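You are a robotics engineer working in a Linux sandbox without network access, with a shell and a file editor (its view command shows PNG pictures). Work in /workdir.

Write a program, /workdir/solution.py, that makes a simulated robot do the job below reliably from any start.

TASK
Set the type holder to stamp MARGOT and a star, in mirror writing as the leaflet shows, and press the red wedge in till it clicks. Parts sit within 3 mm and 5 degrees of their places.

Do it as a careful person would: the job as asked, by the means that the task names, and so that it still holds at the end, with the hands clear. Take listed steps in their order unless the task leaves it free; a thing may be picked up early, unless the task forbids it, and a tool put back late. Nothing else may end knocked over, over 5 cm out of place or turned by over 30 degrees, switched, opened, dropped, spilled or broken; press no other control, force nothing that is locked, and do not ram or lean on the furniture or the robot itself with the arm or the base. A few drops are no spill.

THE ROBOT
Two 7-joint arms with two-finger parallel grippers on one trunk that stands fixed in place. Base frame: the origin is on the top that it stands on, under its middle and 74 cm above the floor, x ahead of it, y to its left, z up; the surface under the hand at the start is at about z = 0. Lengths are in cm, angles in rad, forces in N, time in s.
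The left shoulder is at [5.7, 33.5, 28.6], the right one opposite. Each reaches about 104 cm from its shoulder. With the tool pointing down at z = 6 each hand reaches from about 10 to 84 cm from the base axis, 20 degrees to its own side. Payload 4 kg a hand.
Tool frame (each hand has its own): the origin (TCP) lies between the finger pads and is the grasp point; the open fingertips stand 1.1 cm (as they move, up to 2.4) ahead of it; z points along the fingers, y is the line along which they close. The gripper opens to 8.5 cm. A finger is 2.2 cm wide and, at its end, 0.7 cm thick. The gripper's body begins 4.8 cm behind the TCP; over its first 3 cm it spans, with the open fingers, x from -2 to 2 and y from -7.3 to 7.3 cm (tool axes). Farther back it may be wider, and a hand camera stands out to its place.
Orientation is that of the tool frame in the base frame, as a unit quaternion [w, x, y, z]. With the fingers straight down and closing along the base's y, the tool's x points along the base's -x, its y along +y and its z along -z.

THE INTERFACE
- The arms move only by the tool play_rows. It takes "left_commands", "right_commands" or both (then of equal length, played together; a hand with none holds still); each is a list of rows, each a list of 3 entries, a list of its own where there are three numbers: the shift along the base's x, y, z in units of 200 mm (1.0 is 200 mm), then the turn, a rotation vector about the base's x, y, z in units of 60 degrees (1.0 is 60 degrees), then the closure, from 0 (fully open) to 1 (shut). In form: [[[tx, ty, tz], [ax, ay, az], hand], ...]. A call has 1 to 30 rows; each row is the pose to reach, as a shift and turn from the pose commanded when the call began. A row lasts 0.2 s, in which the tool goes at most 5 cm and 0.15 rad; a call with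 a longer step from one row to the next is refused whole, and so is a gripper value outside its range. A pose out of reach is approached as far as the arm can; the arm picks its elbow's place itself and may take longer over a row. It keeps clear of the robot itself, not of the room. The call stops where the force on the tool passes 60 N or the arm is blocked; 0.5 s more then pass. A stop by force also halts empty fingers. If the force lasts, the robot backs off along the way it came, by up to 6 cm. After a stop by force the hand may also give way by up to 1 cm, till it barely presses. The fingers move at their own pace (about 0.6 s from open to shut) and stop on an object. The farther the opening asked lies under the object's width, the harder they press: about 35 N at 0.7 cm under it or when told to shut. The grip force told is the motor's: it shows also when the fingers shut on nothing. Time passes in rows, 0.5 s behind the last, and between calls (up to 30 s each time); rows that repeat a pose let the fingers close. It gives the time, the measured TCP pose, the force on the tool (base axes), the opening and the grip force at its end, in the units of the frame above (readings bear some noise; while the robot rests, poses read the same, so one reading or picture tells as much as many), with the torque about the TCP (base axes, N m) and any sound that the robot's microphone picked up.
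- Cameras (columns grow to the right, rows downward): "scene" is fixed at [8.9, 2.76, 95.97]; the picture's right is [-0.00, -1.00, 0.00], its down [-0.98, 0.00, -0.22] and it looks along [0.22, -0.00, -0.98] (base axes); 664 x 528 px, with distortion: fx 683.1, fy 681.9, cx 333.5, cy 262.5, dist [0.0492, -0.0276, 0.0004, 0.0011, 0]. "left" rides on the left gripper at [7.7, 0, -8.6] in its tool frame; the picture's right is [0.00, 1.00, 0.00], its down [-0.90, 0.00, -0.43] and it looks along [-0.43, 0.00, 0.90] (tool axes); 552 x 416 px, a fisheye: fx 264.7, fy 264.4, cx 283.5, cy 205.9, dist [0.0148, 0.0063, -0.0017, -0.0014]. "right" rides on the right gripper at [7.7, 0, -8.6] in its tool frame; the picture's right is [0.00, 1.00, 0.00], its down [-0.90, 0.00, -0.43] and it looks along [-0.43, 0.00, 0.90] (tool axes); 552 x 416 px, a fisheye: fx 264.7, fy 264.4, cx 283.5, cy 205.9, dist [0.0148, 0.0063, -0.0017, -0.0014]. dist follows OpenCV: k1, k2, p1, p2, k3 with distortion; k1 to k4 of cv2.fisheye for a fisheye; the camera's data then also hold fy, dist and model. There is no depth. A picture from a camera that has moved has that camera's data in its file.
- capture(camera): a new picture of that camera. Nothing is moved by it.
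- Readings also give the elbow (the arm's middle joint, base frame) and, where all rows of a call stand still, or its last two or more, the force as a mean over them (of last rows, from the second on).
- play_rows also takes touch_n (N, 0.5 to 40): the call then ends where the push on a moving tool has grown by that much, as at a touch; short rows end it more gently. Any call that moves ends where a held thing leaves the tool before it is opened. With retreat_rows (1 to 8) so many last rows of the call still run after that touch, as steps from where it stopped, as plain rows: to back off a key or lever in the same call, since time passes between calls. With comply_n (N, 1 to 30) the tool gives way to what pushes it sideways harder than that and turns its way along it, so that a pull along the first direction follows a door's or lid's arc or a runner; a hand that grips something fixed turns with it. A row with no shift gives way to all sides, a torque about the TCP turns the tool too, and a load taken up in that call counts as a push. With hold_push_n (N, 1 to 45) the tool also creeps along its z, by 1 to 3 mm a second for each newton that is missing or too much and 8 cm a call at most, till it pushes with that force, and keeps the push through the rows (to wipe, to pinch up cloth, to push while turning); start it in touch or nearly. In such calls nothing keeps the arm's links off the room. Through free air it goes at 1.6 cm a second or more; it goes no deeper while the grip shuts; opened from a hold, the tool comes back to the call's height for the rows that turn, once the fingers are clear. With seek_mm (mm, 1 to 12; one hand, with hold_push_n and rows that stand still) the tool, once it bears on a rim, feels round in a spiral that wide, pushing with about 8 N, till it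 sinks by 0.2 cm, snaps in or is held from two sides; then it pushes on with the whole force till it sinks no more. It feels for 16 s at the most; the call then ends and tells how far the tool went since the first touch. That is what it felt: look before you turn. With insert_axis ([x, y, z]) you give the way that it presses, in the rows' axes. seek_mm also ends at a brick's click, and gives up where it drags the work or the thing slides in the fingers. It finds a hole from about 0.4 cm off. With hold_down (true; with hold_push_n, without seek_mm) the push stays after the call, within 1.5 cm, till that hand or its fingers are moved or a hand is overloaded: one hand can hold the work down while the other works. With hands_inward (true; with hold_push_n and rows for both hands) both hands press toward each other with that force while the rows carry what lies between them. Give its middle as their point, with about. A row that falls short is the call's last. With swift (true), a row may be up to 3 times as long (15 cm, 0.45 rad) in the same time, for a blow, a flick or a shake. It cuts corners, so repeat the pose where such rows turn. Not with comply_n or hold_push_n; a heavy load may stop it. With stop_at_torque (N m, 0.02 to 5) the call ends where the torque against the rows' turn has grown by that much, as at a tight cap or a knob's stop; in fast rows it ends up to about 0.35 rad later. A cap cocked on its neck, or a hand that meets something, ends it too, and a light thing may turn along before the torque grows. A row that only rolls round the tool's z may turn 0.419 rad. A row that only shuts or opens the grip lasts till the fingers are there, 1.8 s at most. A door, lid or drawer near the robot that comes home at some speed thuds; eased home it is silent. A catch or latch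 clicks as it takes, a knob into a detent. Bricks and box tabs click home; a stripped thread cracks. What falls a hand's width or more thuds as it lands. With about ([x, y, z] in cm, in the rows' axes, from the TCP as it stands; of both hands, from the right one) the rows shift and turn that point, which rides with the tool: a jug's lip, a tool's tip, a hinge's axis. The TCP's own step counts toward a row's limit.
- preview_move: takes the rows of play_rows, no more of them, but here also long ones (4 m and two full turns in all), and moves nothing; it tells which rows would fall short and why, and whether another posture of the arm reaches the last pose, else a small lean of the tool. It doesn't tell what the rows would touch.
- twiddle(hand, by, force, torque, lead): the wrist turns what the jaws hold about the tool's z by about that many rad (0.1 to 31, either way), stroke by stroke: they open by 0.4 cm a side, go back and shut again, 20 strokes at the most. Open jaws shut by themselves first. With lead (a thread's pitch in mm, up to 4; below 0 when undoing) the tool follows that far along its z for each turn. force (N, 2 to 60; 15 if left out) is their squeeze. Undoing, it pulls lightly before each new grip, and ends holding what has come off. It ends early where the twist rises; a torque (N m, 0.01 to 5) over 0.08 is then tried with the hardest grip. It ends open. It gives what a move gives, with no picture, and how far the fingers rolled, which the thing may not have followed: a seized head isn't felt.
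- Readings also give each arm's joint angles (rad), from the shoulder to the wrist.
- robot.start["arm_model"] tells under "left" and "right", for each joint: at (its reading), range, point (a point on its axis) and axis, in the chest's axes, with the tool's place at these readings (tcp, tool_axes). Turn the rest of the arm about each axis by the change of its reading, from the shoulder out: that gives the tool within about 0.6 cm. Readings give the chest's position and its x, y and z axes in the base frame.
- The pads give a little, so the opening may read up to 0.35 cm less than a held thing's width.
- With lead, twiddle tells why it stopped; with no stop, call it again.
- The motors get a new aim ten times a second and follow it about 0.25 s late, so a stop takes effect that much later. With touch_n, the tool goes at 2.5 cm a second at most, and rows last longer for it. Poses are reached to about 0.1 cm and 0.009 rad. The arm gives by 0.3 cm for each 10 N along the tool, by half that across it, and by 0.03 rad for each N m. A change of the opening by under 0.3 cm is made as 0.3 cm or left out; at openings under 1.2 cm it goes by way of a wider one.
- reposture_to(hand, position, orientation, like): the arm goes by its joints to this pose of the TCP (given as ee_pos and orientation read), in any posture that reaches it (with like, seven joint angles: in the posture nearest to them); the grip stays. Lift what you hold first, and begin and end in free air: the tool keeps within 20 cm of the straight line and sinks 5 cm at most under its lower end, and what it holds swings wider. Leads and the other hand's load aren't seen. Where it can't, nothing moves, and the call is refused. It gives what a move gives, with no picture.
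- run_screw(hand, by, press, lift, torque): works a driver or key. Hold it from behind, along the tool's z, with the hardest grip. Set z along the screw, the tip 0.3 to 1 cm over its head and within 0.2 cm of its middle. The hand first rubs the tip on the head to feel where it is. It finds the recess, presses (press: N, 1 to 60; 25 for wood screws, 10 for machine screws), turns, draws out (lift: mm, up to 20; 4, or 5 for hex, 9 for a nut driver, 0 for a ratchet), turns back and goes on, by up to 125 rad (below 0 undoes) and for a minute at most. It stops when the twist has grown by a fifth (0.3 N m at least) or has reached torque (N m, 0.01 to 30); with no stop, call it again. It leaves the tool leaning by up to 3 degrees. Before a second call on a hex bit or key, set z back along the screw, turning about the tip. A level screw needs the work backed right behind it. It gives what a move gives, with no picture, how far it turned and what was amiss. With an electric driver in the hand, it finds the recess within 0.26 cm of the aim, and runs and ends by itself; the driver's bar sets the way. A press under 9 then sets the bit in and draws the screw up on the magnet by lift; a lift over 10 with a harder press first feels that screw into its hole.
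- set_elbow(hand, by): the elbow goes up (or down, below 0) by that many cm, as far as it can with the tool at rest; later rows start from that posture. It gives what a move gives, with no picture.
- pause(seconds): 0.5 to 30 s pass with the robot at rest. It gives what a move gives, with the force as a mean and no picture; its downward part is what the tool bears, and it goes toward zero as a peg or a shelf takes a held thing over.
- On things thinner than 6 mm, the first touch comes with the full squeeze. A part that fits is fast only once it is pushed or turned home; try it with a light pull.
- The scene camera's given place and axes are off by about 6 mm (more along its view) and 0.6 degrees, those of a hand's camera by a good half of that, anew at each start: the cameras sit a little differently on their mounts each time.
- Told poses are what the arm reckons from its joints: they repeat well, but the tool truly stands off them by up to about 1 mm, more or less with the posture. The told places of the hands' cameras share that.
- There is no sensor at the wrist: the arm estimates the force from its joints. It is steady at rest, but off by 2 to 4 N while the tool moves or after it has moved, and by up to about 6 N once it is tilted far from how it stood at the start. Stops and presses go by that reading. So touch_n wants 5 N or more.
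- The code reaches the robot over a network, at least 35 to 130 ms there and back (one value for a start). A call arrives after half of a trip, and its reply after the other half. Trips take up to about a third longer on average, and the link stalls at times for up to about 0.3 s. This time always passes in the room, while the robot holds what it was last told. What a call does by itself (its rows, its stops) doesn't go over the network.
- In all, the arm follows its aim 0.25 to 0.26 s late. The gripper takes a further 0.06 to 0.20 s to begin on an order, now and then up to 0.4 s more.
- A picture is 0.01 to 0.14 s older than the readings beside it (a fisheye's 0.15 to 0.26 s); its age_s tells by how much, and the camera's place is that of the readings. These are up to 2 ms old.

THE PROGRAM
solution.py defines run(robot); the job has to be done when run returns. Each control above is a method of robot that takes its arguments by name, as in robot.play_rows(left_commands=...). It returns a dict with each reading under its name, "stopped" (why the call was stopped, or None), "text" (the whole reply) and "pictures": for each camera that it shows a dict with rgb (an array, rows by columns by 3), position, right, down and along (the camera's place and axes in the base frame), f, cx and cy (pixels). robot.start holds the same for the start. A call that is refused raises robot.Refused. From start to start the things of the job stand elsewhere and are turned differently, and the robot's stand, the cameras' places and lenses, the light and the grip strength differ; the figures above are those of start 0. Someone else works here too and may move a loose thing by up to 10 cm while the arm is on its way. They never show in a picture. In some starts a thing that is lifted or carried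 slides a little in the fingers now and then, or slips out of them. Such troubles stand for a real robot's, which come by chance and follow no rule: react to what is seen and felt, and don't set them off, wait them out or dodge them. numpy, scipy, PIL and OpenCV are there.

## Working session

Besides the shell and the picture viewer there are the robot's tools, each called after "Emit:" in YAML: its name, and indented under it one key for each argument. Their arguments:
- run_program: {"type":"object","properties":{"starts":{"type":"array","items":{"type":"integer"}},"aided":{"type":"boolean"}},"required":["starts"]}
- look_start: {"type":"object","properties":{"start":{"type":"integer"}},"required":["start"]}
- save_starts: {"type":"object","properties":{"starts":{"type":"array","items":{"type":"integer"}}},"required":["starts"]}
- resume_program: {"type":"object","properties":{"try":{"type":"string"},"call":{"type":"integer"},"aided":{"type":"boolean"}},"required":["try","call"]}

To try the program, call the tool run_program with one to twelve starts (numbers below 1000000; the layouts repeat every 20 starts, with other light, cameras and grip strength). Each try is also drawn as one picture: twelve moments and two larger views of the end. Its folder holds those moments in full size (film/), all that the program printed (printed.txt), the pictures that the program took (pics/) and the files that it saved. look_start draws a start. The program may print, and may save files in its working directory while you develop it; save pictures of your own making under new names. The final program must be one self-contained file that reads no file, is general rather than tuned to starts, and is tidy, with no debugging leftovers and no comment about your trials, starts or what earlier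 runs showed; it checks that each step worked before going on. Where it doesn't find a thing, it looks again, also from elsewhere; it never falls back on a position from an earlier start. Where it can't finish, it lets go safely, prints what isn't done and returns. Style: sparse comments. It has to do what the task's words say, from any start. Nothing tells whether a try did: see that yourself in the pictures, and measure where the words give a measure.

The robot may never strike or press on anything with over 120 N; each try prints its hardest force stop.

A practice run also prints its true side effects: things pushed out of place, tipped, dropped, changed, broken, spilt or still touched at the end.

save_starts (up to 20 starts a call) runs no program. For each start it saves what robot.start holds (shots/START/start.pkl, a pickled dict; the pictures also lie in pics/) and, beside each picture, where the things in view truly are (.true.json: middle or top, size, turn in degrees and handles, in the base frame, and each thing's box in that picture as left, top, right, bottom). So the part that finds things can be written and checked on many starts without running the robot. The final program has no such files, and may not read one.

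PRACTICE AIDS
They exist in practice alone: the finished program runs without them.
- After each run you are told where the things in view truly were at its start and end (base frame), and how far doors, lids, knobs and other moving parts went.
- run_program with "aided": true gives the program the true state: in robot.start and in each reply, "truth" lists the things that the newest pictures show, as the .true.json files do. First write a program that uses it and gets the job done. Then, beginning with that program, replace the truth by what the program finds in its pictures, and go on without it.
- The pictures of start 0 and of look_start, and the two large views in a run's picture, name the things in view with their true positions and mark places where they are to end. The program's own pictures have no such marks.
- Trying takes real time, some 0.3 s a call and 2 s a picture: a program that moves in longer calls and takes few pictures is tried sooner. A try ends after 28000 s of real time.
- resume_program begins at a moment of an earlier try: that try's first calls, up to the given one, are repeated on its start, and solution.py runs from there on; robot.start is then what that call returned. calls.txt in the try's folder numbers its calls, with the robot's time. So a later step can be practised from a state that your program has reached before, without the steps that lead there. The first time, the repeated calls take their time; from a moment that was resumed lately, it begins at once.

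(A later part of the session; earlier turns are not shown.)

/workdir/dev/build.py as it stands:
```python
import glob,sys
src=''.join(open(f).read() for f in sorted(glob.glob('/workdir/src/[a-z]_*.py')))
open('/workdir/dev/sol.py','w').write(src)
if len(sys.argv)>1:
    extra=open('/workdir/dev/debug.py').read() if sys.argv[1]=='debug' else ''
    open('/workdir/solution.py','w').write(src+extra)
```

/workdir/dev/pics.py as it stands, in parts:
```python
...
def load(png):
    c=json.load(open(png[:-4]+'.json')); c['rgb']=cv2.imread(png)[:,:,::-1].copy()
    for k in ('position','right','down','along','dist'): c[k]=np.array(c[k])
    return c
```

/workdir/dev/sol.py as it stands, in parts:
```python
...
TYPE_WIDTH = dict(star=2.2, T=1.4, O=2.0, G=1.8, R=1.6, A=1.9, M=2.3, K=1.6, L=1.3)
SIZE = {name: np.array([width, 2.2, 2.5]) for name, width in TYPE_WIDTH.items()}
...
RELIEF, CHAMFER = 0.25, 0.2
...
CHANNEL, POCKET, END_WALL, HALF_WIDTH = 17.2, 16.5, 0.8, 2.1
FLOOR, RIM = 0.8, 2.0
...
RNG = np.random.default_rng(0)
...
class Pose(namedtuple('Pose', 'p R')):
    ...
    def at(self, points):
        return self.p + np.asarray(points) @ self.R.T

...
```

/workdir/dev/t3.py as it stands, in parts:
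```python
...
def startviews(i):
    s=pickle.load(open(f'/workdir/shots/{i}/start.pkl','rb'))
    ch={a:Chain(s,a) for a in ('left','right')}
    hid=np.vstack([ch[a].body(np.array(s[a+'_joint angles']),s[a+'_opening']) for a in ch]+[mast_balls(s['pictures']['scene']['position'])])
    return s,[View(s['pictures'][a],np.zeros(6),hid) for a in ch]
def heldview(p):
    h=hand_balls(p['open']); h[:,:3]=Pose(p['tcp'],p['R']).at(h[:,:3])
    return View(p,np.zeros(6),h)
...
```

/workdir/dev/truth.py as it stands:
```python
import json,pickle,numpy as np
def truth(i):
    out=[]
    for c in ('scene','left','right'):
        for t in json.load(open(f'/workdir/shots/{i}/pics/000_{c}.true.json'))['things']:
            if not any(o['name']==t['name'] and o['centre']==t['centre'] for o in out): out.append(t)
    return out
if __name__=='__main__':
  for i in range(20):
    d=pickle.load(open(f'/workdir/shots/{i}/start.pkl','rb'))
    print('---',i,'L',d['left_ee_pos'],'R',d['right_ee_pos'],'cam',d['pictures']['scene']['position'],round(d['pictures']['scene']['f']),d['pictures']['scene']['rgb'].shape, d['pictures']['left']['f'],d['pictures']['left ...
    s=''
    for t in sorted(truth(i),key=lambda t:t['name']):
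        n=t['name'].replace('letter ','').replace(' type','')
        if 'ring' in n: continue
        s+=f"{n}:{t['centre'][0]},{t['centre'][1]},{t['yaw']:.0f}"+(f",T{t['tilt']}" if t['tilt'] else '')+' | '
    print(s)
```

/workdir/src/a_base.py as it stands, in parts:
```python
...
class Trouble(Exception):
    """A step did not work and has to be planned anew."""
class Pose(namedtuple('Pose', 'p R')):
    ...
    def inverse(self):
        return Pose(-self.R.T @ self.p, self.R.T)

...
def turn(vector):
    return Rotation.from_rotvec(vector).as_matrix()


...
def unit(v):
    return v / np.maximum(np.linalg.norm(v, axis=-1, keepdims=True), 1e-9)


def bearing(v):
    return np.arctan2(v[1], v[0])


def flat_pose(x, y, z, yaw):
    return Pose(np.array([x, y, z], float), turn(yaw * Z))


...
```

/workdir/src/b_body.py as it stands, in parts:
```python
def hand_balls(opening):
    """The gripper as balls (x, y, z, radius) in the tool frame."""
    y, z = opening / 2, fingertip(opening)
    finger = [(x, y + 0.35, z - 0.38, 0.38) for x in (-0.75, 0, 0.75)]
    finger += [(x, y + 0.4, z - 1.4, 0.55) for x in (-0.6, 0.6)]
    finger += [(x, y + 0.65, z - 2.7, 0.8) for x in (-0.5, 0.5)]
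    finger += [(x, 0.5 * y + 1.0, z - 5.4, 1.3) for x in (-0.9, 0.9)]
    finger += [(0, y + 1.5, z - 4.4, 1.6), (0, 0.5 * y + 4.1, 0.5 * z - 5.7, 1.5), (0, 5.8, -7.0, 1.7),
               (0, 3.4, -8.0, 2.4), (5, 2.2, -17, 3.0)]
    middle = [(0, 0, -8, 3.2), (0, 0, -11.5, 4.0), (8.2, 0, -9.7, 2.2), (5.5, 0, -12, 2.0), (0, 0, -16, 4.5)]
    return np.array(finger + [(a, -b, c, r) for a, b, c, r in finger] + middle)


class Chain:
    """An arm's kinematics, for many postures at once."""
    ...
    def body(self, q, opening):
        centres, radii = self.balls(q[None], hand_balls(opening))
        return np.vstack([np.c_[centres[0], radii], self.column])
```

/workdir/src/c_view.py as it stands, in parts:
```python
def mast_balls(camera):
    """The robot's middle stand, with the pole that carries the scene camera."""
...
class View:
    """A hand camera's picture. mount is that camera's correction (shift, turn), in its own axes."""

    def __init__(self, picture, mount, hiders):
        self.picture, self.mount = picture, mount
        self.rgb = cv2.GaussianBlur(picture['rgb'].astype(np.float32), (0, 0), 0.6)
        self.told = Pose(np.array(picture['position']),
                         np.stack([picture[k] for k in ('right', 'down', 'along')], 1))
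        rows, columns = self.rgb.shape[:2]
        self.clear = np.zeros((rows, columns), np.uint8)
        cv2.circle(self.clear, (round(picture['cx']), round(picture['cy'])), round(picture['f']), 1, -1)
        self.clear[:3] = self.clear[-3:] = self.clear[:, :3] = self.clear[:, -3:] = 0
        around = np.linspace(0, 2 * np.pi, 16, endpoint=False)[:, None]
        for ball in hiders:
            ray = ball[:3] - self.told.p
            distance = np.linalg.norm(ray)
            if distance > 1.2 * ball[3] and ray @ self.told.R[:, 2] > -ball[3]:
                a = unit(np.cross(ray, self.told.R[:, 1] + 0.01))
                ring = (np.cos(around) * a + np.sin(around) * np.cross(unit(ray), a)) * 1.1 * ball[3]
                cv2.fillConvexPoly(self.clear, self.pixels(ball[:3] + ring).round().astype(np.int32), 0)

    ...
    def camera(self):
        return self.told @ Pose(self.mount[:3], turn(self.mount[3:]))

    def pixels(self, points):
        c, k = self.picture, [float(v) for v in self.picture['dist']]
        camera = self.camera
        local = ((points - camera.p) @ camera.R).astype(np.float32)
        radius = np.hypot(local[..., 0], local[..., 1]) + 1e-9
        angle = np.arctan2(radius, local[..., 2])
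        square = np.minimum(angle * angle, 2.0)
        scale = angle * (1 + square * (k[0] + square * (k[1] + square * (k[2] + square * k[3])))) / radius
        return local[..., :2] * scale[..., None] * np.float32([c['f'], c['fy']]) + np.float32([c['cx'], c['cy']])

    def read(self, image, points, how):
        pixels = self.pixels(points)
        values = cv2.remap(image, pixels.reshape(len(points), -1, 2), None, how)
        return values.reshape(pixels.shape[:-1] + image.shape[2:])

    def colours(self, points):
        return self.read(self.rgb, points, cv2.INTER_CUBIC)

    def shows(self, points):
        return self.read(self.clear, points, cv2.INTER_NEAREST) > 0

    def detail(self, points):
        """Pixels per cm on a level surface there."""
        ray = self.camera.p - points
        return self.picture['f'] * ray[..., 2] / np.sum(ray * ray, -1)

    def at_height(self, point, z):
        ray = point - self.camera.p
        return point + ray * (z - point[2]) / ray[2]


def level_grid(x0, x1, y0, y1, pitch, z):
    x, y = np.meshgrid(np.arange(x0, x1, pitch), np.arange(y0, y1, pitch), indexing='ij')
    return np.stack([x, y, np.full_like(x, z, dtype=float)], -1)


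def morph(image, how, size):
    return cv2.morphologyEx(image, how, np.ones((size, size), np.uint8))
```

View /workdir/dev/a.png

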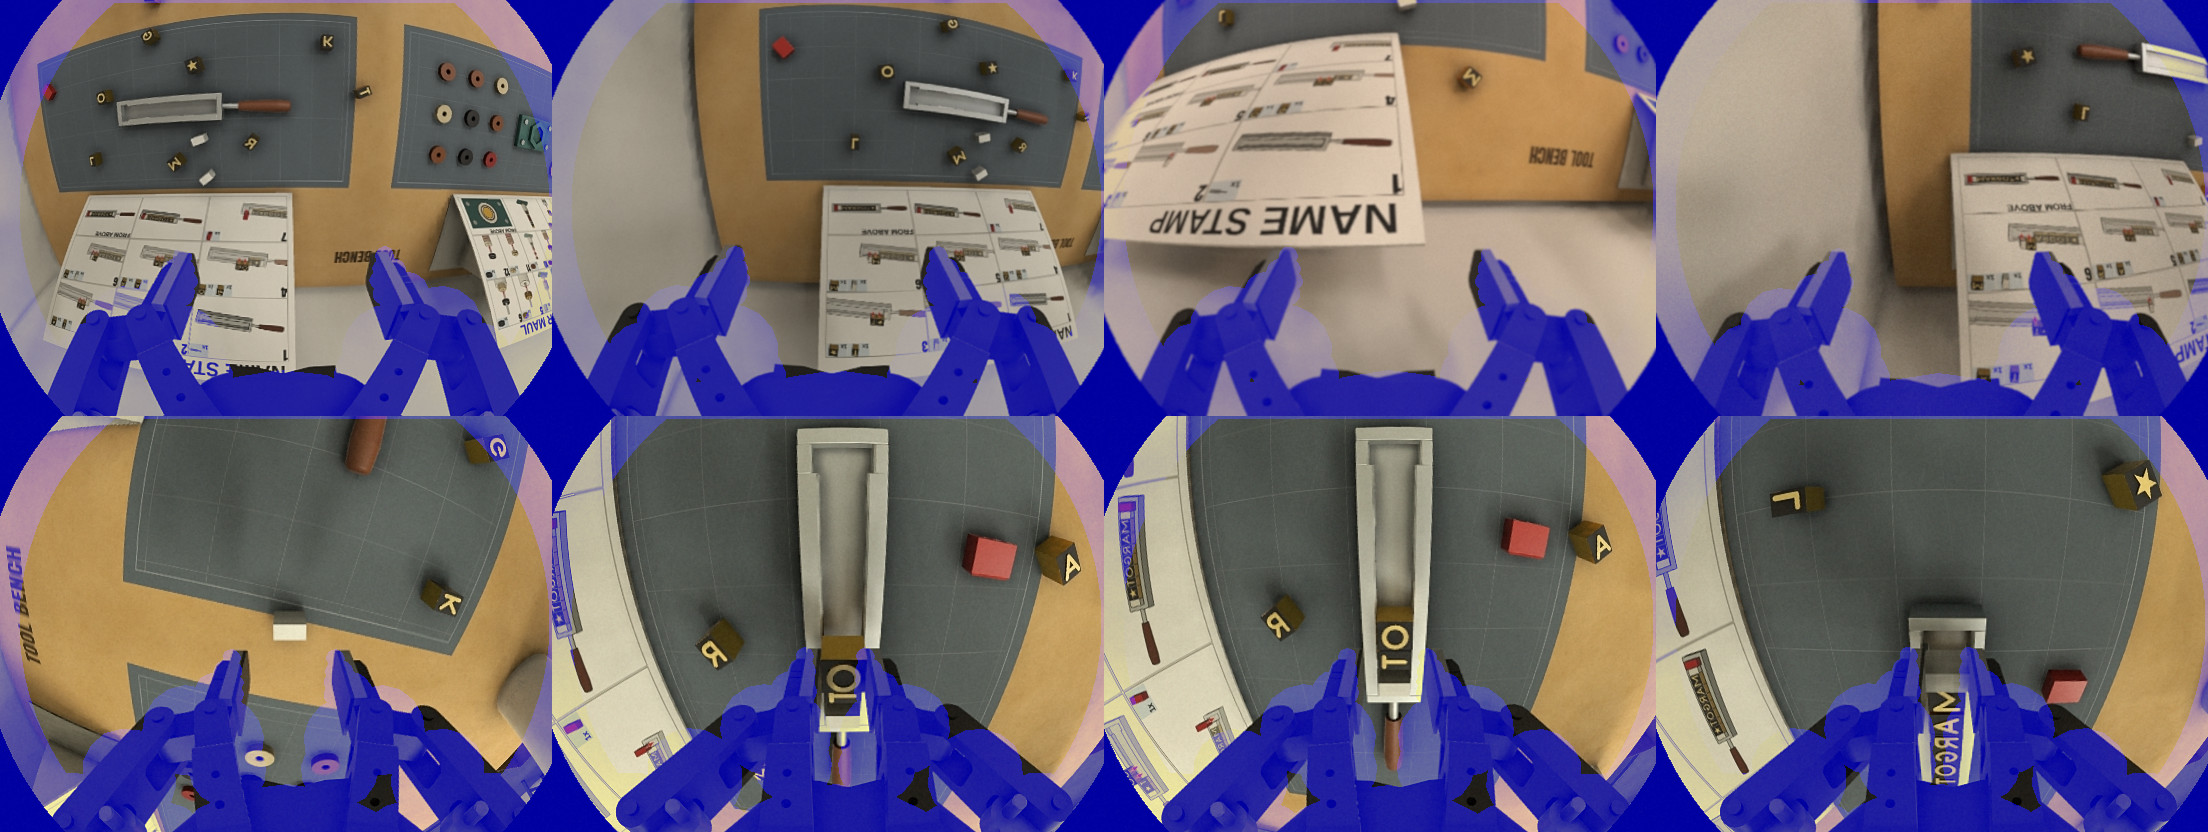

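```bash
cd /workdir/src && python3 - <<'EOF'
s=open('b_body.py').read()
s=s.replace("""finger += [(0, y + 1.5, z - 4.4, 1.6), (0, 0.5 * y + 4.1, 0.5 * z - 5.7, 1.5), (0, 5.8, -7.0, 1.7),
               (0, 3.4, -8.0, 2.4), (5, 2.2, -17, 3.0)]""","""finger += [(0, y + 1.6, z - 4.5, 1.6), (0, 0.6 * y + 3.7, 0.6 * z - 5.2, 1.6), (0, 0.3 * y + 4.9, -5.5, 1.5),
               (0, 5.8, -7.0, 1.7), (0, 3.4, -8.0, 2.4), (5, 2.2, -17, 3.0)]""")
open('b_body.py','w').write(s)
s=open('c_view.py').read()
s=s.replace('''"""A hand camera's picture.''','''"""A camera's picture.''')
s=s.replace("""round(picture['f']), 1, -1)""","""round(1.04 * picture['f']), 1, -1)""")
old=s[s.index("        radius = np.hypot"):s.index("        return local[..., :2]")]
s=s.replace(old,"""        radius = np.hypot(local[..., 0], local[..., 1]) + 1e-9
        angle = np.arctan2(radius, local[..., 2])
        if c['model'] != 'fisheye':
            angle, k = np.tan(np.minimum(angle, 1.2)), [k[0], k[1], k[4], 0]
        square = np.minimum(angle * angle, 2.0)
        scale = angle * (1 + square * (k[0] + square * (k[1] + square * (k[2] + square * k[3])))) / radius
""")
open('c_view.py','w').write(s)
EOF
cat > d_room.py <<'EOF'


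def box_gaps(pose, size, points):
    outside = np.abs((points - pose.p) @ pose.R) - size / 2
    return np.linalg.norm(np.maximum(outside, 0), axis=-1) + np.minimum(outside.max(-1), 0)


class Room:
    """The walls beside and behind the table and the leaflets that lean on it, as pictures show them."""
    PITCH, WALL_GAP, LEAN, LEAFLET_TOP = 0.5, 4.0, 0.5, 27.0

    def __init__(self):
        self.grid = level_grid(-10, 90, -80, 80, self.PITCH, 0)
        self.free = self.grid[..., 0] < 30
        self.wood = np.zeros_like(self.free)

    def add(self, view):
        shown = view.shows(self.grid) & (view.detail(self.grid) > 1.5)
        red, green, blue = np.moveaxis(view.colours(self.grid), -1, 0)
        wood = shown & (red > 1.5 * blue) & (green > 0.67 * red) & (green < 0.9 * red) & (red > 45)
        wood = morph(wood.astype(np.uint8), cv2.MORPH_OPEN, 7) > 0
        if wood.sum() < 200:
            return
        paper = ((blue > 1.45 * np.median(blue[wood])) | ~shown).astype(np.uint8)
        paper = morph(morph(paper, cv2.MORPH_CLOSE, 5), cv2.MORPH_OPEN, 15)
        self.free |= shown & (paper == 0)
        self.wood |= wood & (self.grid[..., 0] > 15)

    def settle(self):
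        if not self.wood.any():
            raise Trouble('the table is not to be seen')
        x, y, _ = self.grid[self.wood].T
        self.right, self.back = y.min() - self.WALL_GAP, x.max() + self.WALL_GAP
        blocked = ~self.free & (self.grid[..., 1] > y.min() + 2)
        self.blocked = np.logical_or.accumulate(morph(blocked.astype(np.uint8), cv2.MORPH_OPEN, 9) > 0, 0)
        distance = ndimage.distance_transform_edt
        self.gaps = (distance(~self.blocked) - distance(self.blocked)) * self.PITCH

    def leaflet_gap(self, points):
        x, y, z = np.moveaxis(points - self.grid[0, 0], -1, 0)
        cells = np.array([x - self.LEAN * np.minimum(z, self.LEAFLET_TOP), y]) / self.PITCH
        beside = ndimage.map_coordinates(self.gaps, cells.reshape(2, -1), order=1, mode='nearest')
        return np.maximum(0.9 * beside.reshape(z.shape), z - self.LEAFLET_TOP)

    def wall_gap(self, points):
        return np.minimum(points[..., 1] - self.right, self.back - points[..., 0])
EOF
cd ../dev; python3 build.py; cat > t4.py <<'EOF'
from t3 import *
from truth import truth
def allviews(i):
    s,V=startviews(i)
    ch={a:Chain(s,a) for a in ('left','right')}
    hid=np.vstack([ch[a].body(np.array(s[a+'_joint angles']),s[a+'_opening']) for a in ch]+[mast_balls(s['pictures']['scene']['position'])[np.r_[0:28,33:60]]])
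    return s,V+[View(s['pictures']['scene'],np.zeros(6),hid)]
if __name__=='__main__':
  ims=[]
  for i in range(20):
    s,V=allviews(i); r=Room()
    for v in V: r.add(v)
    r.settle()
    T={t['name']:t for t in truth(i)}
    L=T['letter l type']['centre']; lf=T['name stamp leaflet']
    print(i,'right',r.right-(L[1]+15.5),'back',r.back-(L[0]-43))
    im=np.zeros(r.grid.shape,np.uint8)
    for v in V[::-1]:
        m=v.shows(r.grid); im[m]=np.clip(v.colours(r.grid)[m],0,255)
    im[r.blocked,2]=255; im[r.wood,0]=255
    P=flat_pose(*lf['centre'][:2],0,np.radians(lf['yaw']+90)).at([[-9.7,-21,0],[-9.7,21,0],[9.7,21,0],[9.7,-21,0]])
    cv2.polylines(im,[((P[:,1::-1]+[80,10])*2).round().astype(np.int32)],True,(0,255,0))
    ims.append(im[::-1,::-1])
  cv2.imwrite('a.png',cv2.resize(np.vstack([np.hstack(ims[i:i+4]) for i in range(0,20,4)]),None,fx=1.5,fy=1.5)[:,:,::-1])
EOF
python3 t4.py
```

```text
0 right -46.0 back 77.0
1 right -46.0 back 76.0
2 right -46.5 back 78.0
3 right -47.0 back 77.5
4 right -46.0 back 77.5
5 right -47.5 back 77.0
6 right -46.0 back 77.5
7 right -46.5 back 78.0
8 right -47.0 back 78.5
9 right -47.0 back 78.5
10 right -46.5 back 78.0
11 right -46.5 back 77.5
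12 right -46.5 back 76.5
13 right -46.5 back 76.5
14 right -46.5 back 77.5
15 right -47.0 back 77.5
16 right -46.5 back 77.0
17 right -47.0 back 78.0
18 right -46.0 back 77.5
19 right -46.5 back 77.5
```

View /workdir/dev/a.png

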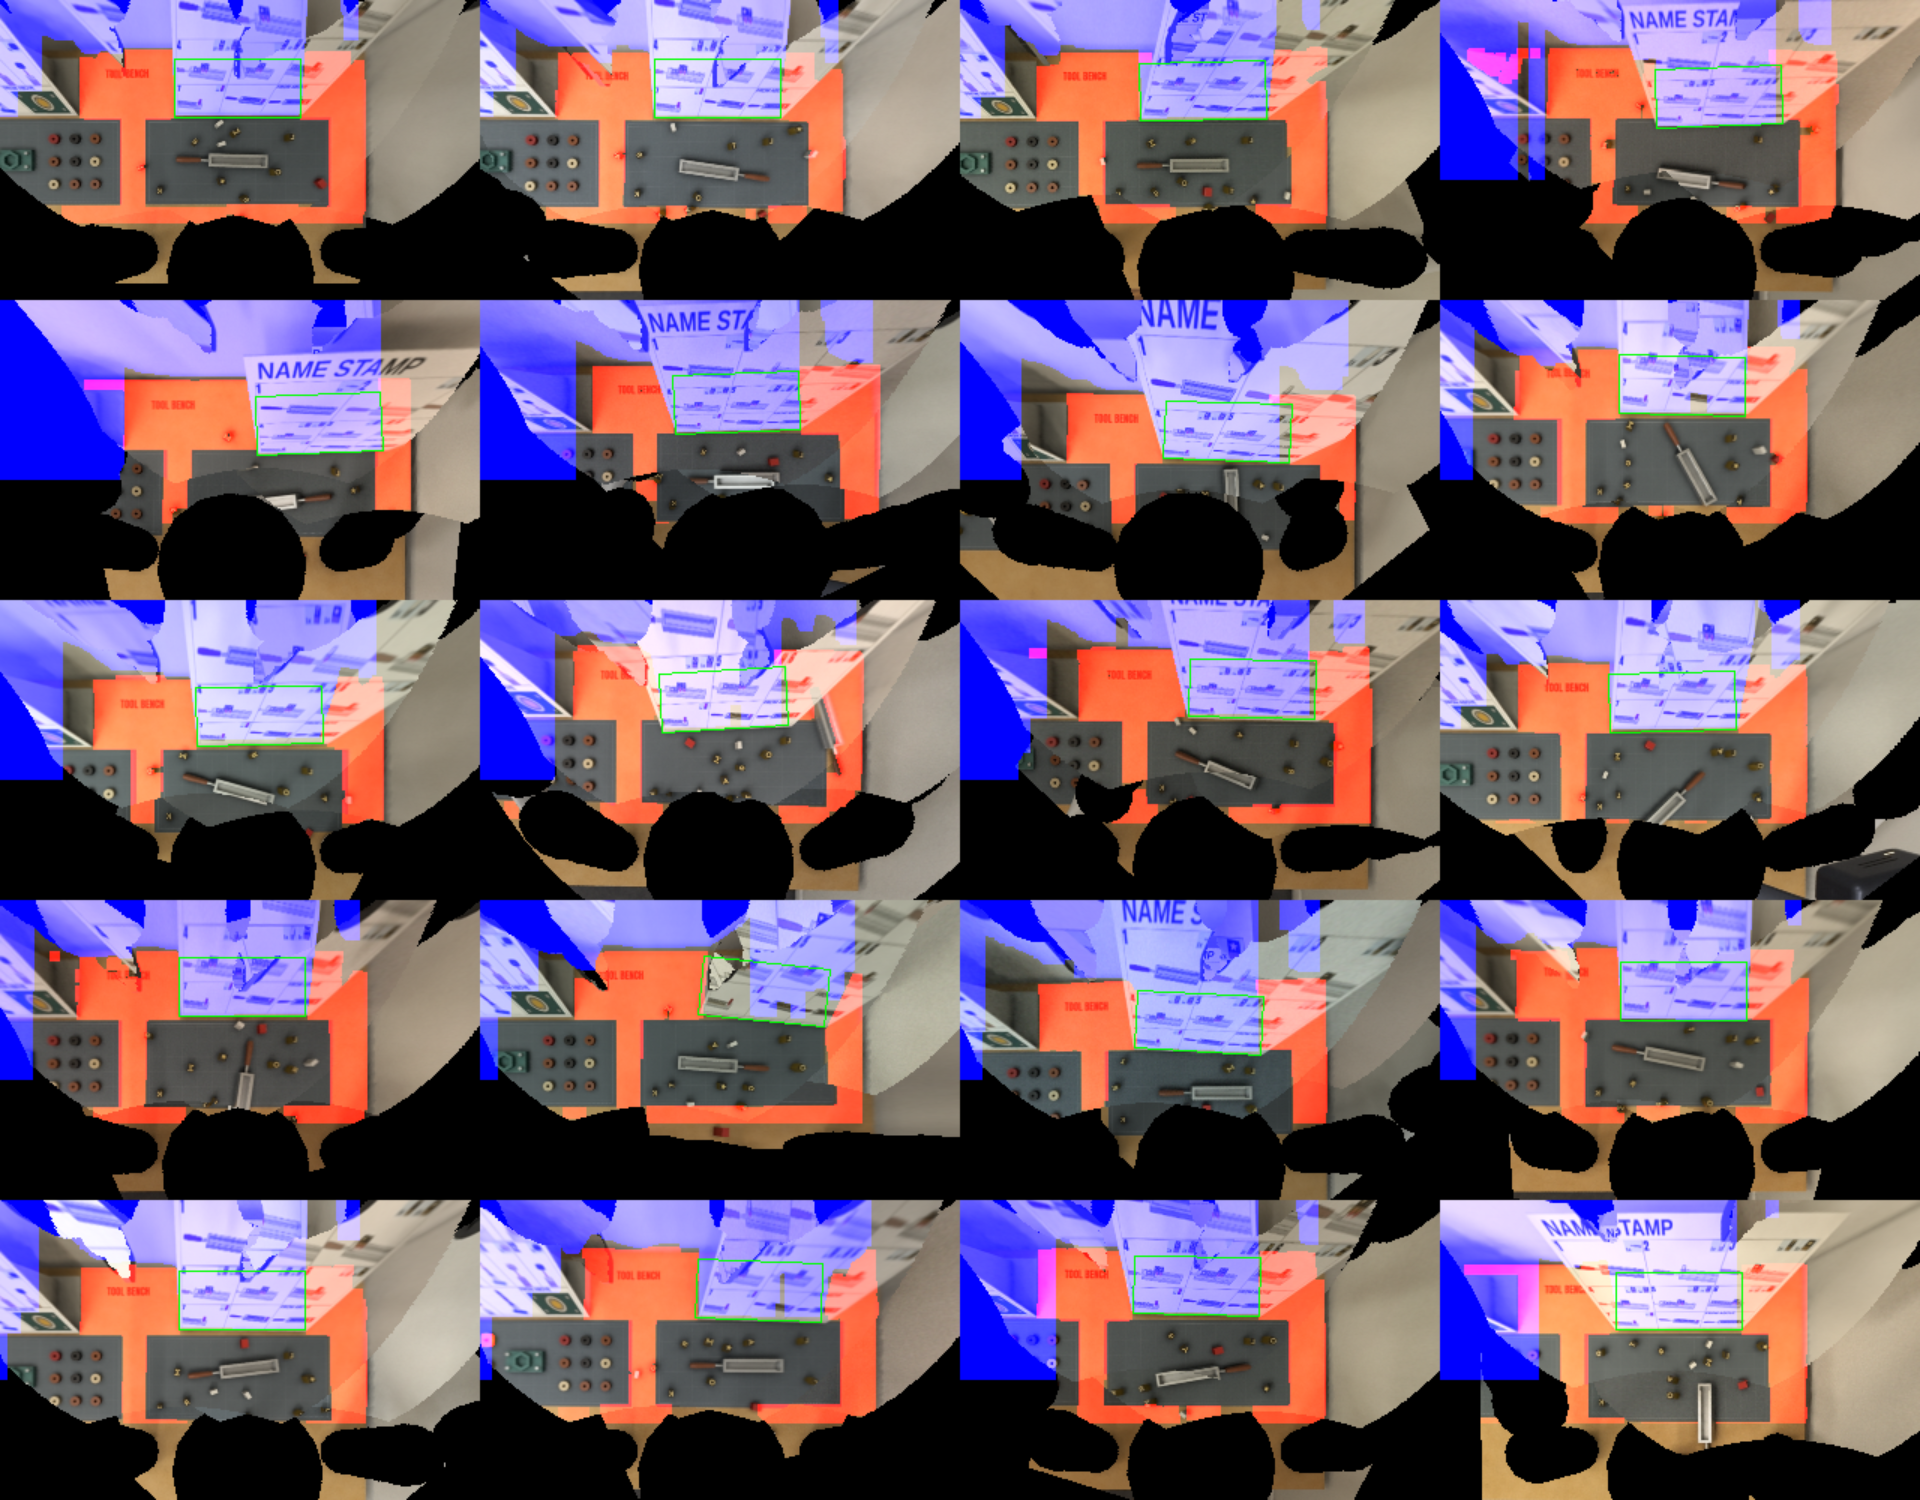

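```bash
cd /workdir/src && python3 - <<'EOF'
s=open('d_room.py').read()
s=s.replace("0.5, 4.0, 0.5, 27.0","0.5, 3.2, 0.5, 27.0")
s=s.replace("""        self.wood = np.zeros_like(self.free)
""","""        self.wood = np.zeros_like(self.free)
        self.votes = np.zeros(self.free.shape)
""")
s=s.replace("""        self.free |= shown & (paper == 0)
""","""        self.free |= (paper == 0) & (morph(wood.astype(np.uint8), cv2.MORPH_CLOSE, 15) > 0)
        self.votes += shown * np.where(paper, -1, 1)
""")
s=s.replace("blocked = ~self.free & (self.grid","blocked = ~self.free & (self.votes <= 0) & (self.grid")
open('d_room.py','w').write(s)
EOF
cat > e_fit.py <<'EOF'


def arc(x, y, rx, ry, start, end):
    angles = np.radians(np.linspace(start, end, 20))
    return list(zip(x + rx * np.cos(angles), y + ry * np.sin(angles)))


# The mirrored letters' centre lines on the types' faces.
STROKES = dict(
    T=[[(-0.42, 0.7), (0.42, 0.7)], [(0, 0.7), (0, -0.7)]],
    O=[arc(0, 0, 0.7, 0.7, 0, 360)],
    G=[arc(0, 0, 0.59, 0.69, 135, -175) + [(0, -0.05)]],
    R=[[(0.48, -0.7), (0.48, 0.7)] + arc(-0.1, 0.35, 0.36, 0.35, 90, 270) + [(0.48, 0)], [(0.02, 0), (-0.5, -0.7)]],
    A=[[(-0.65, -0.7), (0, 0.7), (0.65, -0.7)], [(-0.45, -0.3), (0.45, -0.3)]],
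    M=[[(-0.85, -0.7), (-0.85, 0.7), (0, -0.35), (0.85, 0.7), (0.85, -0.7)]],
    K=[[(0.5, -0.7), (0.5, 0.7)], [(0.5, -0.1), (-0.5, 0.7)], [(0.12, 0.15), (-0.5, -0.7)]],
    L=[[(0.33, 0.7), (0.33, -0.7), (-0.3, -0.7)]])


def draw_glyph(name):
    image = np.zeros((301, 301), np.uint8)
    if name == 'star':
        angles = np.pi / 2 + np.arange(10) * np.pi / 5
        outline = np.tile([0.92, 0.38], 5)[:, None] * np.c_[np.cos(angles), np.sin(angles)]
        cv2.fillPoly(image, [(150.5 + 100 * outline).astype(np.int32)], 1)
    else:
        cv2.polylines(image, [(150.5 + 100 * np.array(line)).astype(np.int32) for line in STROKES[name]], False, 1, 29)
    return cv2.GaussianBlur(image.astype(np.float32), (0, 0), 8)


GLYPHS = {name: draw_glyph(name) for name in TYPE_WIDTH}


def ink(name, points):
    return ndimage.map_coordinates(GLYPHS[name], 150 + 100 * points[:, 1::-1].T, order=1)


def brightness(colours):
    return colours[..., 0] + colours[..., 1]


def glyph_probe(name):
    """Points on a type's face, and the function that rates their colours."""
    half = SIZE[name] / 2
    face = level_grid(0.12 - half[0], half[0] - 0.1, -0.98, 1, 0.098, half[2]).reshape(-1, 3)
    pattern = ink(name, face)
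    pattern = unit(pattern - pattern.mean())

    def rate(colours):
        values = brightness(colours)
        return unit(values - values.mean(1, keepdims=True)) @ pattern

    return face, rate


def straddles(view, pose, edges):
    """Pairs of points on both sides of the edges, about a pixel away; the first lies left of its edge."""
    edges = np.array(edges, float)
    along = edges[:, 1] - edges[:, 0]
    points = edges[:, :1] + np.linspace(0.12, 0.88, 7)[:, None] * along[:, None]
    rays = pose.inverse().at(view.camera.p) - points
    aside = unit(np.cross(rays, along[:, None])) * np.linalg.norm(rays, axis=-1, keepdims=True) / view.picture['f']
    return np.stack([points + aside, points - aside], 2)


def body_edges(name, eye):
    """The edges of a part's body that show from eye, in its own frame."""
    x, y, z = SIZE[name] / 2
    top = z - RELIEF * (name in TYPE_WIDTH)
    foot = [(-x, -z), (x, -z)]
    if name == 'wedge':
        foot = [(-x, CHAMFER - z), (CHAMFER - x, -z), (x - CHAMFER, -z), (x, CHAMFER - z)]
    corners = np.array([(a, 0, c) for a, c in foot + [(x, top), (-x, top)]])
    following = np.roll(corners, -1, 0)
    facing = np.sum(np.cross(Y, following - corners) * (eye - corners), 1) > 0
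    edges = [(a - y * Y, a + y * Y) for a, shown in zip(corners, facing | np.roll(facing, 1)) if shown]
    for side in (-1, 1):
        edges += [(a + side * y * Y, b + side * y * Y) for a, b, shown in zip(corners, following, facing)
                  if shown or side * eye[1] > y]
    return np.array(edges)


def body_probe(view, name, pose):
    edges = body_edges(name, pose.inverse().at(view.camera.p))
    weights = np.sqrt(np.linalg.norm(edges[:, 1] - edges[:, 0], axis=1))

    def rate(colours):
        steps = np.linalg.norm((colours[..., 0, :] - colours[..., 1, :]).mean(2), axis=-1)
        return np.sqrt(steps + 4) @ weights / weights.sum() - 2

    return straddles(view, pose, edges), rate


def holder_probe(view, pose):
    """The rim's outline, run so that the bright metal lies to the left."""
    marks = np.linspace(-END_WALL, CHANNEL + END_WALL, 13)
    outline = [(x, -HALF_WIDTH) for x in marks] + [(marks[-1], y) for y in (-0.7, 0.7)]
    outline += [(x, HALF_WIDTH) for x in marks[::-1]] + [(marks[0], y) for y in (0.7, -0.7)]
    outline = np.c_[outline, np.full(len(outline), RIM)]
    pairs = straddles(view, pose, np.stack([outline, np.roll(outline, -1, 0)], 1))
    pairs = pairs[view.shows(pose.at(pairs)).all((1, 2))]

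    def rate(colours):
        steps = (colours[..., 0, 2] - colours[..., 1, 2]).mean(2)
        return (np.sqrt(np.maximum(steps, -4) + 4) - 2).mean(1)

    return pairs, rate


def fit(view, pose, probe, spread, axes=np.eye(3), rounds=8):
    """The best-rated pose nearby, and its rating. spread: three shifts and three turns, in axes."""
    points, rate = probe
    if not len(points):
        return pose, 0.0
    offsets = (points.reshape(-1, 3) @ pose.R.T).astype(np.float32)

    def rating(moves):
        turns = turn(moves[:, 3:] @ axes.T).astype(np.float32)
        placed = (pose.p + moves[:, :3] @ axes.T)[:, None] + offsets @ turns.transpose(0, 2, 1)
        return rate(view.colours(placed).reshape(len(moves), *points.shape))

    spread = np.array(spread, float)
    best, shape = np.zeros(6), np.diag(spread)
    for count in [500] + [120] * (rounds - 1):
        moves = best + RNG.standard_normal((count, len(shape))) @ shape
        moves[0] = best
        ratings = rating(moves)
        order = np.argsort(-ratings)
        best = moves[order[0]]
        shape = np.vstack([0.3 * shape, (moves[order[1:12]] - best) / 4])
    return Pose(pose.p + axes @ best[:3], turn(axes @ best[3:]) @ pose.R), float(ratings.max())


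def on_level(shift, yaw):
    return [shift, shift, 0, 0, 0, yaw]


def fit_body(view, name, pose, shift, yaw):
    pose, _ = fit(view, pose, body_probe(view, name, pose), on_level(shift, yaw), rounds=4)
    return fit(view, pose, body_probe(view, name, pose), on_level(0.05, 0.03), rounds=5)


def fit_holder(view, pose, shift):
    middle = Pose(CHANNEL / 2 * X, np.eye(3))
    for scale in (shift, 0.05):
        points, rate = holder_probe(view, pose)
        pose, rating = fit(view, pose @ middle, (points - middle.p, rate), on_level(scale, scale / 10), rounds=6)
        pose = pose @ middle.inverse()
    return pose, rating, len(points)
EOF
cat > f_find.py <<'EOF'


class Thing:
    def __init__(self, name, pose, rating=0.0, detail=0.0):
        self.name, self.pose, self.rating, self.detail = name, pose, rating, detail


class GlyphBank:
    """All glyphs at all turns, for normalised correlation with square patches."""
    PITCH, REACH = 0.125, 10

    def __init__(self):
        edge = (self.REACH + 0.5) * self.PITCH
        patch = level_grid(-self.REACH * self.PITCH, edge, -self.REACH * self.PITCH, edge, self.PITCH, 0).reshape(-1, 3)
        self.kinds = list(product(TYPE_WIDTH, np.radians(np.arange(0, 360, 10))))
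        masks, patterns = [], []
        for name, yaw in self.kinds:
            face = patch @ turn(yaw * Z)
            mask, pattern = np.all(np.abs(face) < SIZE[name] / 2 - 0.08, 1), ink(name, face)
            masks.append(mask)
            patterns.append(unit(mask * (pattern - pattern[mask].mean())))
        self.masks, self.patterns = np.float32(masks).T, np.float32(patterns).T

    def match(self, patches):
        spread = patches ** 2 @ self.masks - (patches @ self.masks) ** 2 / self.masks.sum(0)
        return patches @ self.patterns / np.sqrt(spread + 100 * self.masks.sum(0))


BANK = GlyphBank()


class Plan:
    """A picture laid flat at one height, as a map of what may stand there."""

    def __init__(self, view, room, pitch, z):
        x, y, height = view.camera.p
        reach = 1.25 * height
        self.view, self.pitch = view, pitch
        self.grid = level_grid(max(x - reach, -6), min(x + reach, room.back - 3), max(y - reach, room.right + 2),
                               min(y + reach, 46), pitch, z)
        self.rgb = view.colours(self.grid)
        cells = ((view.at_height(self.grid.reshape(-1, 3), 0) - room.grid[0, 0]) / room.PITCH).astype(int)
        cells = np.clip(cells[:, :2], 0, np.array(room.gaps.shape) - 1)
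        self.usable = view.shows(self.grid) & (room.gaps[tuple(cells.T)].reshape(self.grid.shape[:2]) > -1.5)

    def blobs(self, mask, least, most):
        count, labels, stats, _ = cv2.connectedComponentsWithStats((mask & self.usable).astype(np.uint8))
        return [self.grid[labels == i] for i in range(1, count) if least < stats[i, 4] * self.pitch ** 2 < most]


def find_types(view, room, z=2.5):
    plan = Plan(view, room, BANK.PITCH, z)
    light = brightness(plan.rgb)
    strokes = morph(light, cv2.MORPH_TOPHAT, 9) / (light + 20) * (plan.rgb[..., 0] > 1.25 * plan.rgb[..., 2])
    likely = (cv2.blur(np.float32(strokes > 0.25), (13, 13)) > 0.16) & plan.usable
    cells = np.argwhere(likely & (view.detail(plan.grid) > 4))
    if not len(cells):
        return []
    side = 2 * BANK.REACH + 1
    patches = np.lib.stride_tricks.sliding_window_view(np.pad(light, BANK.REACH, 'edge'), (side, side))
    ratings = np.vstack([BANK.match(patches[tuple(some.T)].reshape(len(some), -1))
                         for some in np.array_split(cells, len(cells) // 4000 + 1)])
    places, best, found = plan.grid[tuple(cells.T)], ratings.max(1), []
    while best.max() > 0.6:
        i = best.argmax()
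        distance = np.linalg.norm(places - places[i], axis=1)
        best[distance < 1.5] = 0
        near = np.flatnonzero(distance < 0.5)
        by_name = ratings[near].reshape(len(near), len(TYPE_WIDTH), -1)
        rivals = []
        for n in np.argsort(-by_name.max((0, 2)))[:2]:
            cell, k = np.unravel_index(by_name[:, n].argmax(), by_name[:, n].shape)
            name, yaw = BANK.kinds[n * by_name.shape[2] + k]
            pose = flat_pose(*places[near[cell], :2], z - SIZE[name][2] / 2, yaw)
            if not rivals or by_name[cell, n, k] > rivals[0].rating - 0.2:
                pose, rating = fit(view, pose, glyph_probe(name), on_level(0.05, 0.06), rounds=4)
                rivals.append(Thing(name, pose, rating, view.detail(places[i])))
        found.append(max(rivals, key=lambda thing: thing.rating))
    return [thing for thing in found if thing.rating > 0.72]
EOF
cd ../dev; python3 build.py; cat > t5.py <<'EOF'
from t4 import *
import time
def nm(t): 
    n=t['name'].replace('letter ','').replace(' type','').replace('blank ','').replace('locking ','').replace('type ','')
    return n.upper() if len(n)==1 else n
def compare(f,T):
    t=min(T,key=lambda t:np.linalg.norm(np.array(t['centre'][:2])-f.pose.p[:2])); d=np.linalg.norm(np.array(t['centre'][:2])-f.pose.p[:2])
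    per={'star':72,'O':1e-3,'spacer':180}.get(f.name,360)
    e=(np.degrees(bearing(f.pose.R[:,0]))-t['yaw']+per/2)%per-per/2
    return t,d,e
if __name__=='__main__':
  for i in range(20):
    s,V=allviews(i); r=Room()
    for v in V: r.add(v)
    r.settle(); T=truth(i)
    for v in V[:2]:
        t0=time.time(); F=find_types(v,r); dt=time.time()-t0
        out=''
        for f in F:
            t,d,e=compare(f,T)
            ok=nm(t)==f.name and d<1.2 and abs(e)<10
            out+=f"{f.name}:{f.rating:.2f}/{f.detail:.0f} " if ok else f"[[{f.name} as {nm(t)} {f.rating:.2f}/{f.detail:.0f} d{d:.1f} e{e:.0f}]] "
        for t in T:
            if nm(t) in TYPE_WIDTH and not any(f.name==nm(t) for f in F):
                P=np.array([t['centre'][:2]+[2.5]])
                if v.shows(P[None])[0,0] and v.detail(P[0])>4: out+=f"<miss {nm(t)} {v.detail(P[0]):.1f}> "
        print(i,f'{dt:.1f}s',out)
EOF
python3 t5.py
```

```text
0 0.5s star:0.98/6 K:0.98/6 T:0.97/6 M:0.94/5 G:0.92/5 O:0.93/4 R:0.95/6 
0 0.7s star:0.96/5 O:0.96/6 L:0.96/6 M:0.93/5 G:0.91/5 
1 0.6s K:0.98/6 O:0.97/6 T:0.95/5 G:0.95/7 R:0.93/6 [[L as brown leather ring 0.76/4 d23.8 e18]] [[L as K 0.72/6 d5.1 e-82]] [[star as spacer 0.74/4 d22.4 e3]] 
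1 0.6s star:0.97/6 T:0.94/6 L:0.94/7 O:0.92/5 A:0.90/4 [[L as holder 0.73/7 d7.6 e-73]] 
2 0.6s M:0.95/6 R:0.94/5 O:0.96/5 G:0.93/5 [[star as K 0.77/6 d0.3 e-13]] [[L as brown leather ring 0.72/4 d21.8 e103]] [[L as brown leather ring 0.74/5 d23.4 e8]] [[star as brown leather ring 0.74/5 d25.0 e18]] [[T as brown leather ring 0.74/4 d20.4 e179]] [[L as brown leather ring 0.72/4 d22.2 e116]] <miss K 6.0> 
2 0.5s star:0.97/7 L:0.95/7 T:0.96/6 O:0.92/5 R:0.88/5 [[L as A 0.77/5 d0.2 e-21]] <miss A 5.5> 
3 0.2s L:0.87/5 M:0.86/5 <miss T 5.8> 
3 0.5s star:0.98/6 L:0.93/5 A:0.93/7 O:0.90/5 
4 0.1s L:0.85/5 <miss M 6.8> 
4 0.2s star:0.98/7 L:0.95/6 
5 0.4s R:0.95/7 
5 0.1s star:0.97/7 L:0.95/8 <miss R 4.0> 
6 0.3s A:0.95/5 L:0.91/4 
6 0.1s A:0.85/5 
7 0.6s R:0.95/8 K:0.96/7 G:0.92/8 M:0.91/7 
7 0.4s star:0.99/8 A:0.98/7 L:0.98/7 
8 0.7s M:0.94/8 O:0.89/5 R:0.91/7 L:0.83/4 G:0.85/6 [[star as M 0.75/5 d17.7 e-6]] [[L as M 0.75/5 d19.2 e-157]] [[L as M 0.72/7 d8.9 e-71]] [[L as holder 0.73/8 d7.9 e113]] 
8 0.2s A:0.95/6 L:0.94/7 O:0.94/6 R:0.88/6 
9 0.6s A:0.98/7 M:0.96/8 O:0.94/5 G:0.93/7 T:0.96/6 L:0.90/4 [[star as K 0.73/6 d0.4 e-13]] <miss K 6.4> 
9 0.2s L:0.96/7 O:0.95/6 T:0.95/5 G:0.88/5 [[L as A 0.77/4 d0.9 e-136]] 
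10 0.4s A:0.96/6 L:0.90/4 [[R as R 0.89/4 d1.2 e-2]] [[L as holder 0.74/6 d9.8 e114]] [[L as spacer 0.73/6 d10.2 e-136]] [[L as holder 0.73/6 d8.5 e115]] [[T as holder 0.74/6 d6.1 e-89]] 
10 0.2s star:0.97/6 L:0.94/5 O:0.96/7 T:0.94/5 R:0.95/6 [[L as L 0.72/5 d5.3 e108]] 
11 0.7s T:0.97/6 K:0.97/6 M:0.95/6 R:0.95/6 [[star as M 0.82/4 d24.6 e-33]] [[L as brown leather ring 0.75/4 d24.6 e12]] 
11 0.4s star:0.98/6 O:0.98/7 A:0.98/7 L:0.99/7 
12 0.5s star:0.96/7 K:0.95/7 M:0.94/8 O:0.87/5 G:0.83/7 [[L as T 0.76/7 d0.4 e-171]] <miss T 6.7> 
12 0.4s star:0.98/5 L:0.99/7 O:0.99/7 T:0.98/4 R:0.98/8 
13 0.8s star:0.98/6 T:0.98/7 K:0.97/7 A:0.97/6 M:0.92/6 G:0.89/4 R:0.87/4 [[star as M 0.77/4 d14.2 e-17]] [[L as M 0.75/4 d16.4 e51]] [[L as K 0.75/7 d5.7 e-86]] [[L as M 0.74/4 d19.8 e-35]] 
13 0.4s star:0.98/5 O:0.99/8 L:0.99/8 A:0.98/5 [[L as G 0.73/6 d5.8 e19]] [[L as G 0.72/6 d5.8 e16]] 
14 0.4s T:0.96/7 L:0.89/4 R:0.94/6 M:0.93/5 [[star as T 0.77/5 d17.9 e8]] [[L as T 0.74/5 d19.3 e-149]] 
14 0.3s L:0.99/7 M:0.99/7 [[T as name stamp leaflet 0.76/5 d11.2 e17]] 
15 0.5s K:0.93/7 R:0.93/8 T:0.87/5 O:0.87/5 
15 0.4s A:0.93/7 L:0.92/7 O:0.91/6 T:0.88/5 <miss G 4.5> 
16 0.5s R:0.93/6 M:0.92/7 [[star as brown leather ring 0.79/5 d26.0 e21]] [[star as K 0.76/6 d0.6 e1]] [[L as brown leather ring 0.74/4 d24.3 e11]] 
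16 0.2s star:0.99/8 L:0.98/7 [[L as spacer 0.75/4 d4.7 e12]] 
17 1.0s star:0.94/5 K:0.93/7 O:0.92/6 M:0.90/6 A:0.89/4 R:0.87/6 G:0.84/7 [[L as brown leather ring 0.76/4 d23.9 e16]] 
17 0.7s star:0.97/6 T:0.97/6 O:0.96/5 A:0.96/7 L:0.95/7 M:0.93/5 R:0.88/4 [[L as wedge 0.79/6 d1.4 e-167]] [[L as O 0.72/5 d4.7 e-48]] 
18 0.3s L:0.95/4 A:0.99/8 G:0.96/8 
18 0.3s star:0.99/7 L:0.96/6 O:0.94/6 A:0.92/5 
19 0.3s L:0.94/5 star:0.92/4 T:0.95/6 M:0.93/6 R:0.94/6 G:0.87/5 
19 0.6s star:0.96/6 L:0.93/5 M:0.93/5 [[T as holder 0.74/5 d5.6 e-91]] 
```

```bash
cd /workdir/dev; cat > t6.py <<'EOF'
from t5 import *
def tile(v,pose,name,n=120):
    g=level_grid(-1.5,1.5,-1.5,1.5,3/n,1.25)
    im=np.clip(v.colours(pose.at(g))*1.3,0,255).astype(np.uint8)
    t=ink(name,g.reshape(-1,3)).reshape(n,n)
    im2=im.copy(); c,_=cv2.findContours((t>.5).astype(np.uint8),cv2.RETR_LIST,cv2.CHAIN_APPROX_NONE); cv2.drawContours(im2,c,-1,(255,0,0))
    return np.vstack([x.transpose(1,0,2)[::-1] for x in (im,im2)])
if __name__=='__main__':
  tiles=[]
  for i,k,n in [(2,0,'K'),(2,1,'A'),(3,0,'T'),(4,0,'M'),(9,0,'K'),(12,0,'T'),(16,0,'K'),(15,1,'G'),(0,0,'K')]:
    s,V=allviews(i); v=V[k]; t=[t for t in truth(i) if nm(t)==n][0]
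    pose,r=fit(v,flat_pose(*t['centre'][:2],1.25,np.radians(t['yaw'])),glyph_probe(n),on_level(.3,.03)); print(i,n,r)
    tiles.append(tile(v,pose,n))
  rows=[np.hstack(tiles)]
  best={}
  P=pickle.load(open('../runs/009_start2/pics.pkl','rb'))
  from pics import load; import glob
  views=[(heldview(p),p['truth']) for p in P if p['open']>3]+[(View(load(f),np.zeros(6),[]),truth(0)) for f in glob.glob('../runs/004_start0/pics/*right.png')]
  for v,T in views:
    for t in T:
        n=nm(t)
        if n in TYPE_WIDTH and t['centre'][2]<1.5:
            p=flat_pose(*t['centre'][:2],1.25,np.radians(t['yaw'])); d=v.detail(p.p+1.25*Z)*unit(v.camera.p-p.p)[2]**2
            if v.shows(p.p[None,None])[0,0] and d>best.get(n,(0,))[0]: best[n]=(d,v,p)
  tiles=[]
  for n,(d,v,p) in best.items():
    pose,r=fit(v,p,glyph_probe(n),on_level(.3,.03)); print(n,d,r); tiles.append(tile(v,pose,n))
  rows.append(np.hstack(tiles))
  cv2.imwrite('a.png',cv2.resize(np.vstack(rows),None,fx=1.8,fy=1.8)[:,:,::-1])
EOF
python3 t6.py
```

```text
2 K 0.6160616278648376
2 A 0.5199588537216187
3 T 0.87486732006073
4 M 0.9108745455741882
9 K 0.6952589750289917
12 T 0.66672682762146
16 K 0.5269676446914673
15 G 0.7632975578308105
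0 K 0.9804165959358215
G 25.851265188121133 0.9267624616622925
K 6.4153753250773216 0.9665026068687439
O 25.94343788578388 0.9585404396057129
R 25.613322323868026 0.956626296043396
A 25.667332550362445 0.9586039781570435
star 25.605761489256356 0.9720524549484253
T 16.615367879832583 0.9557363986968994
L 25.84797610511141 0.9570515155792236
M 25.50722431154925 0.9355607032775879
```

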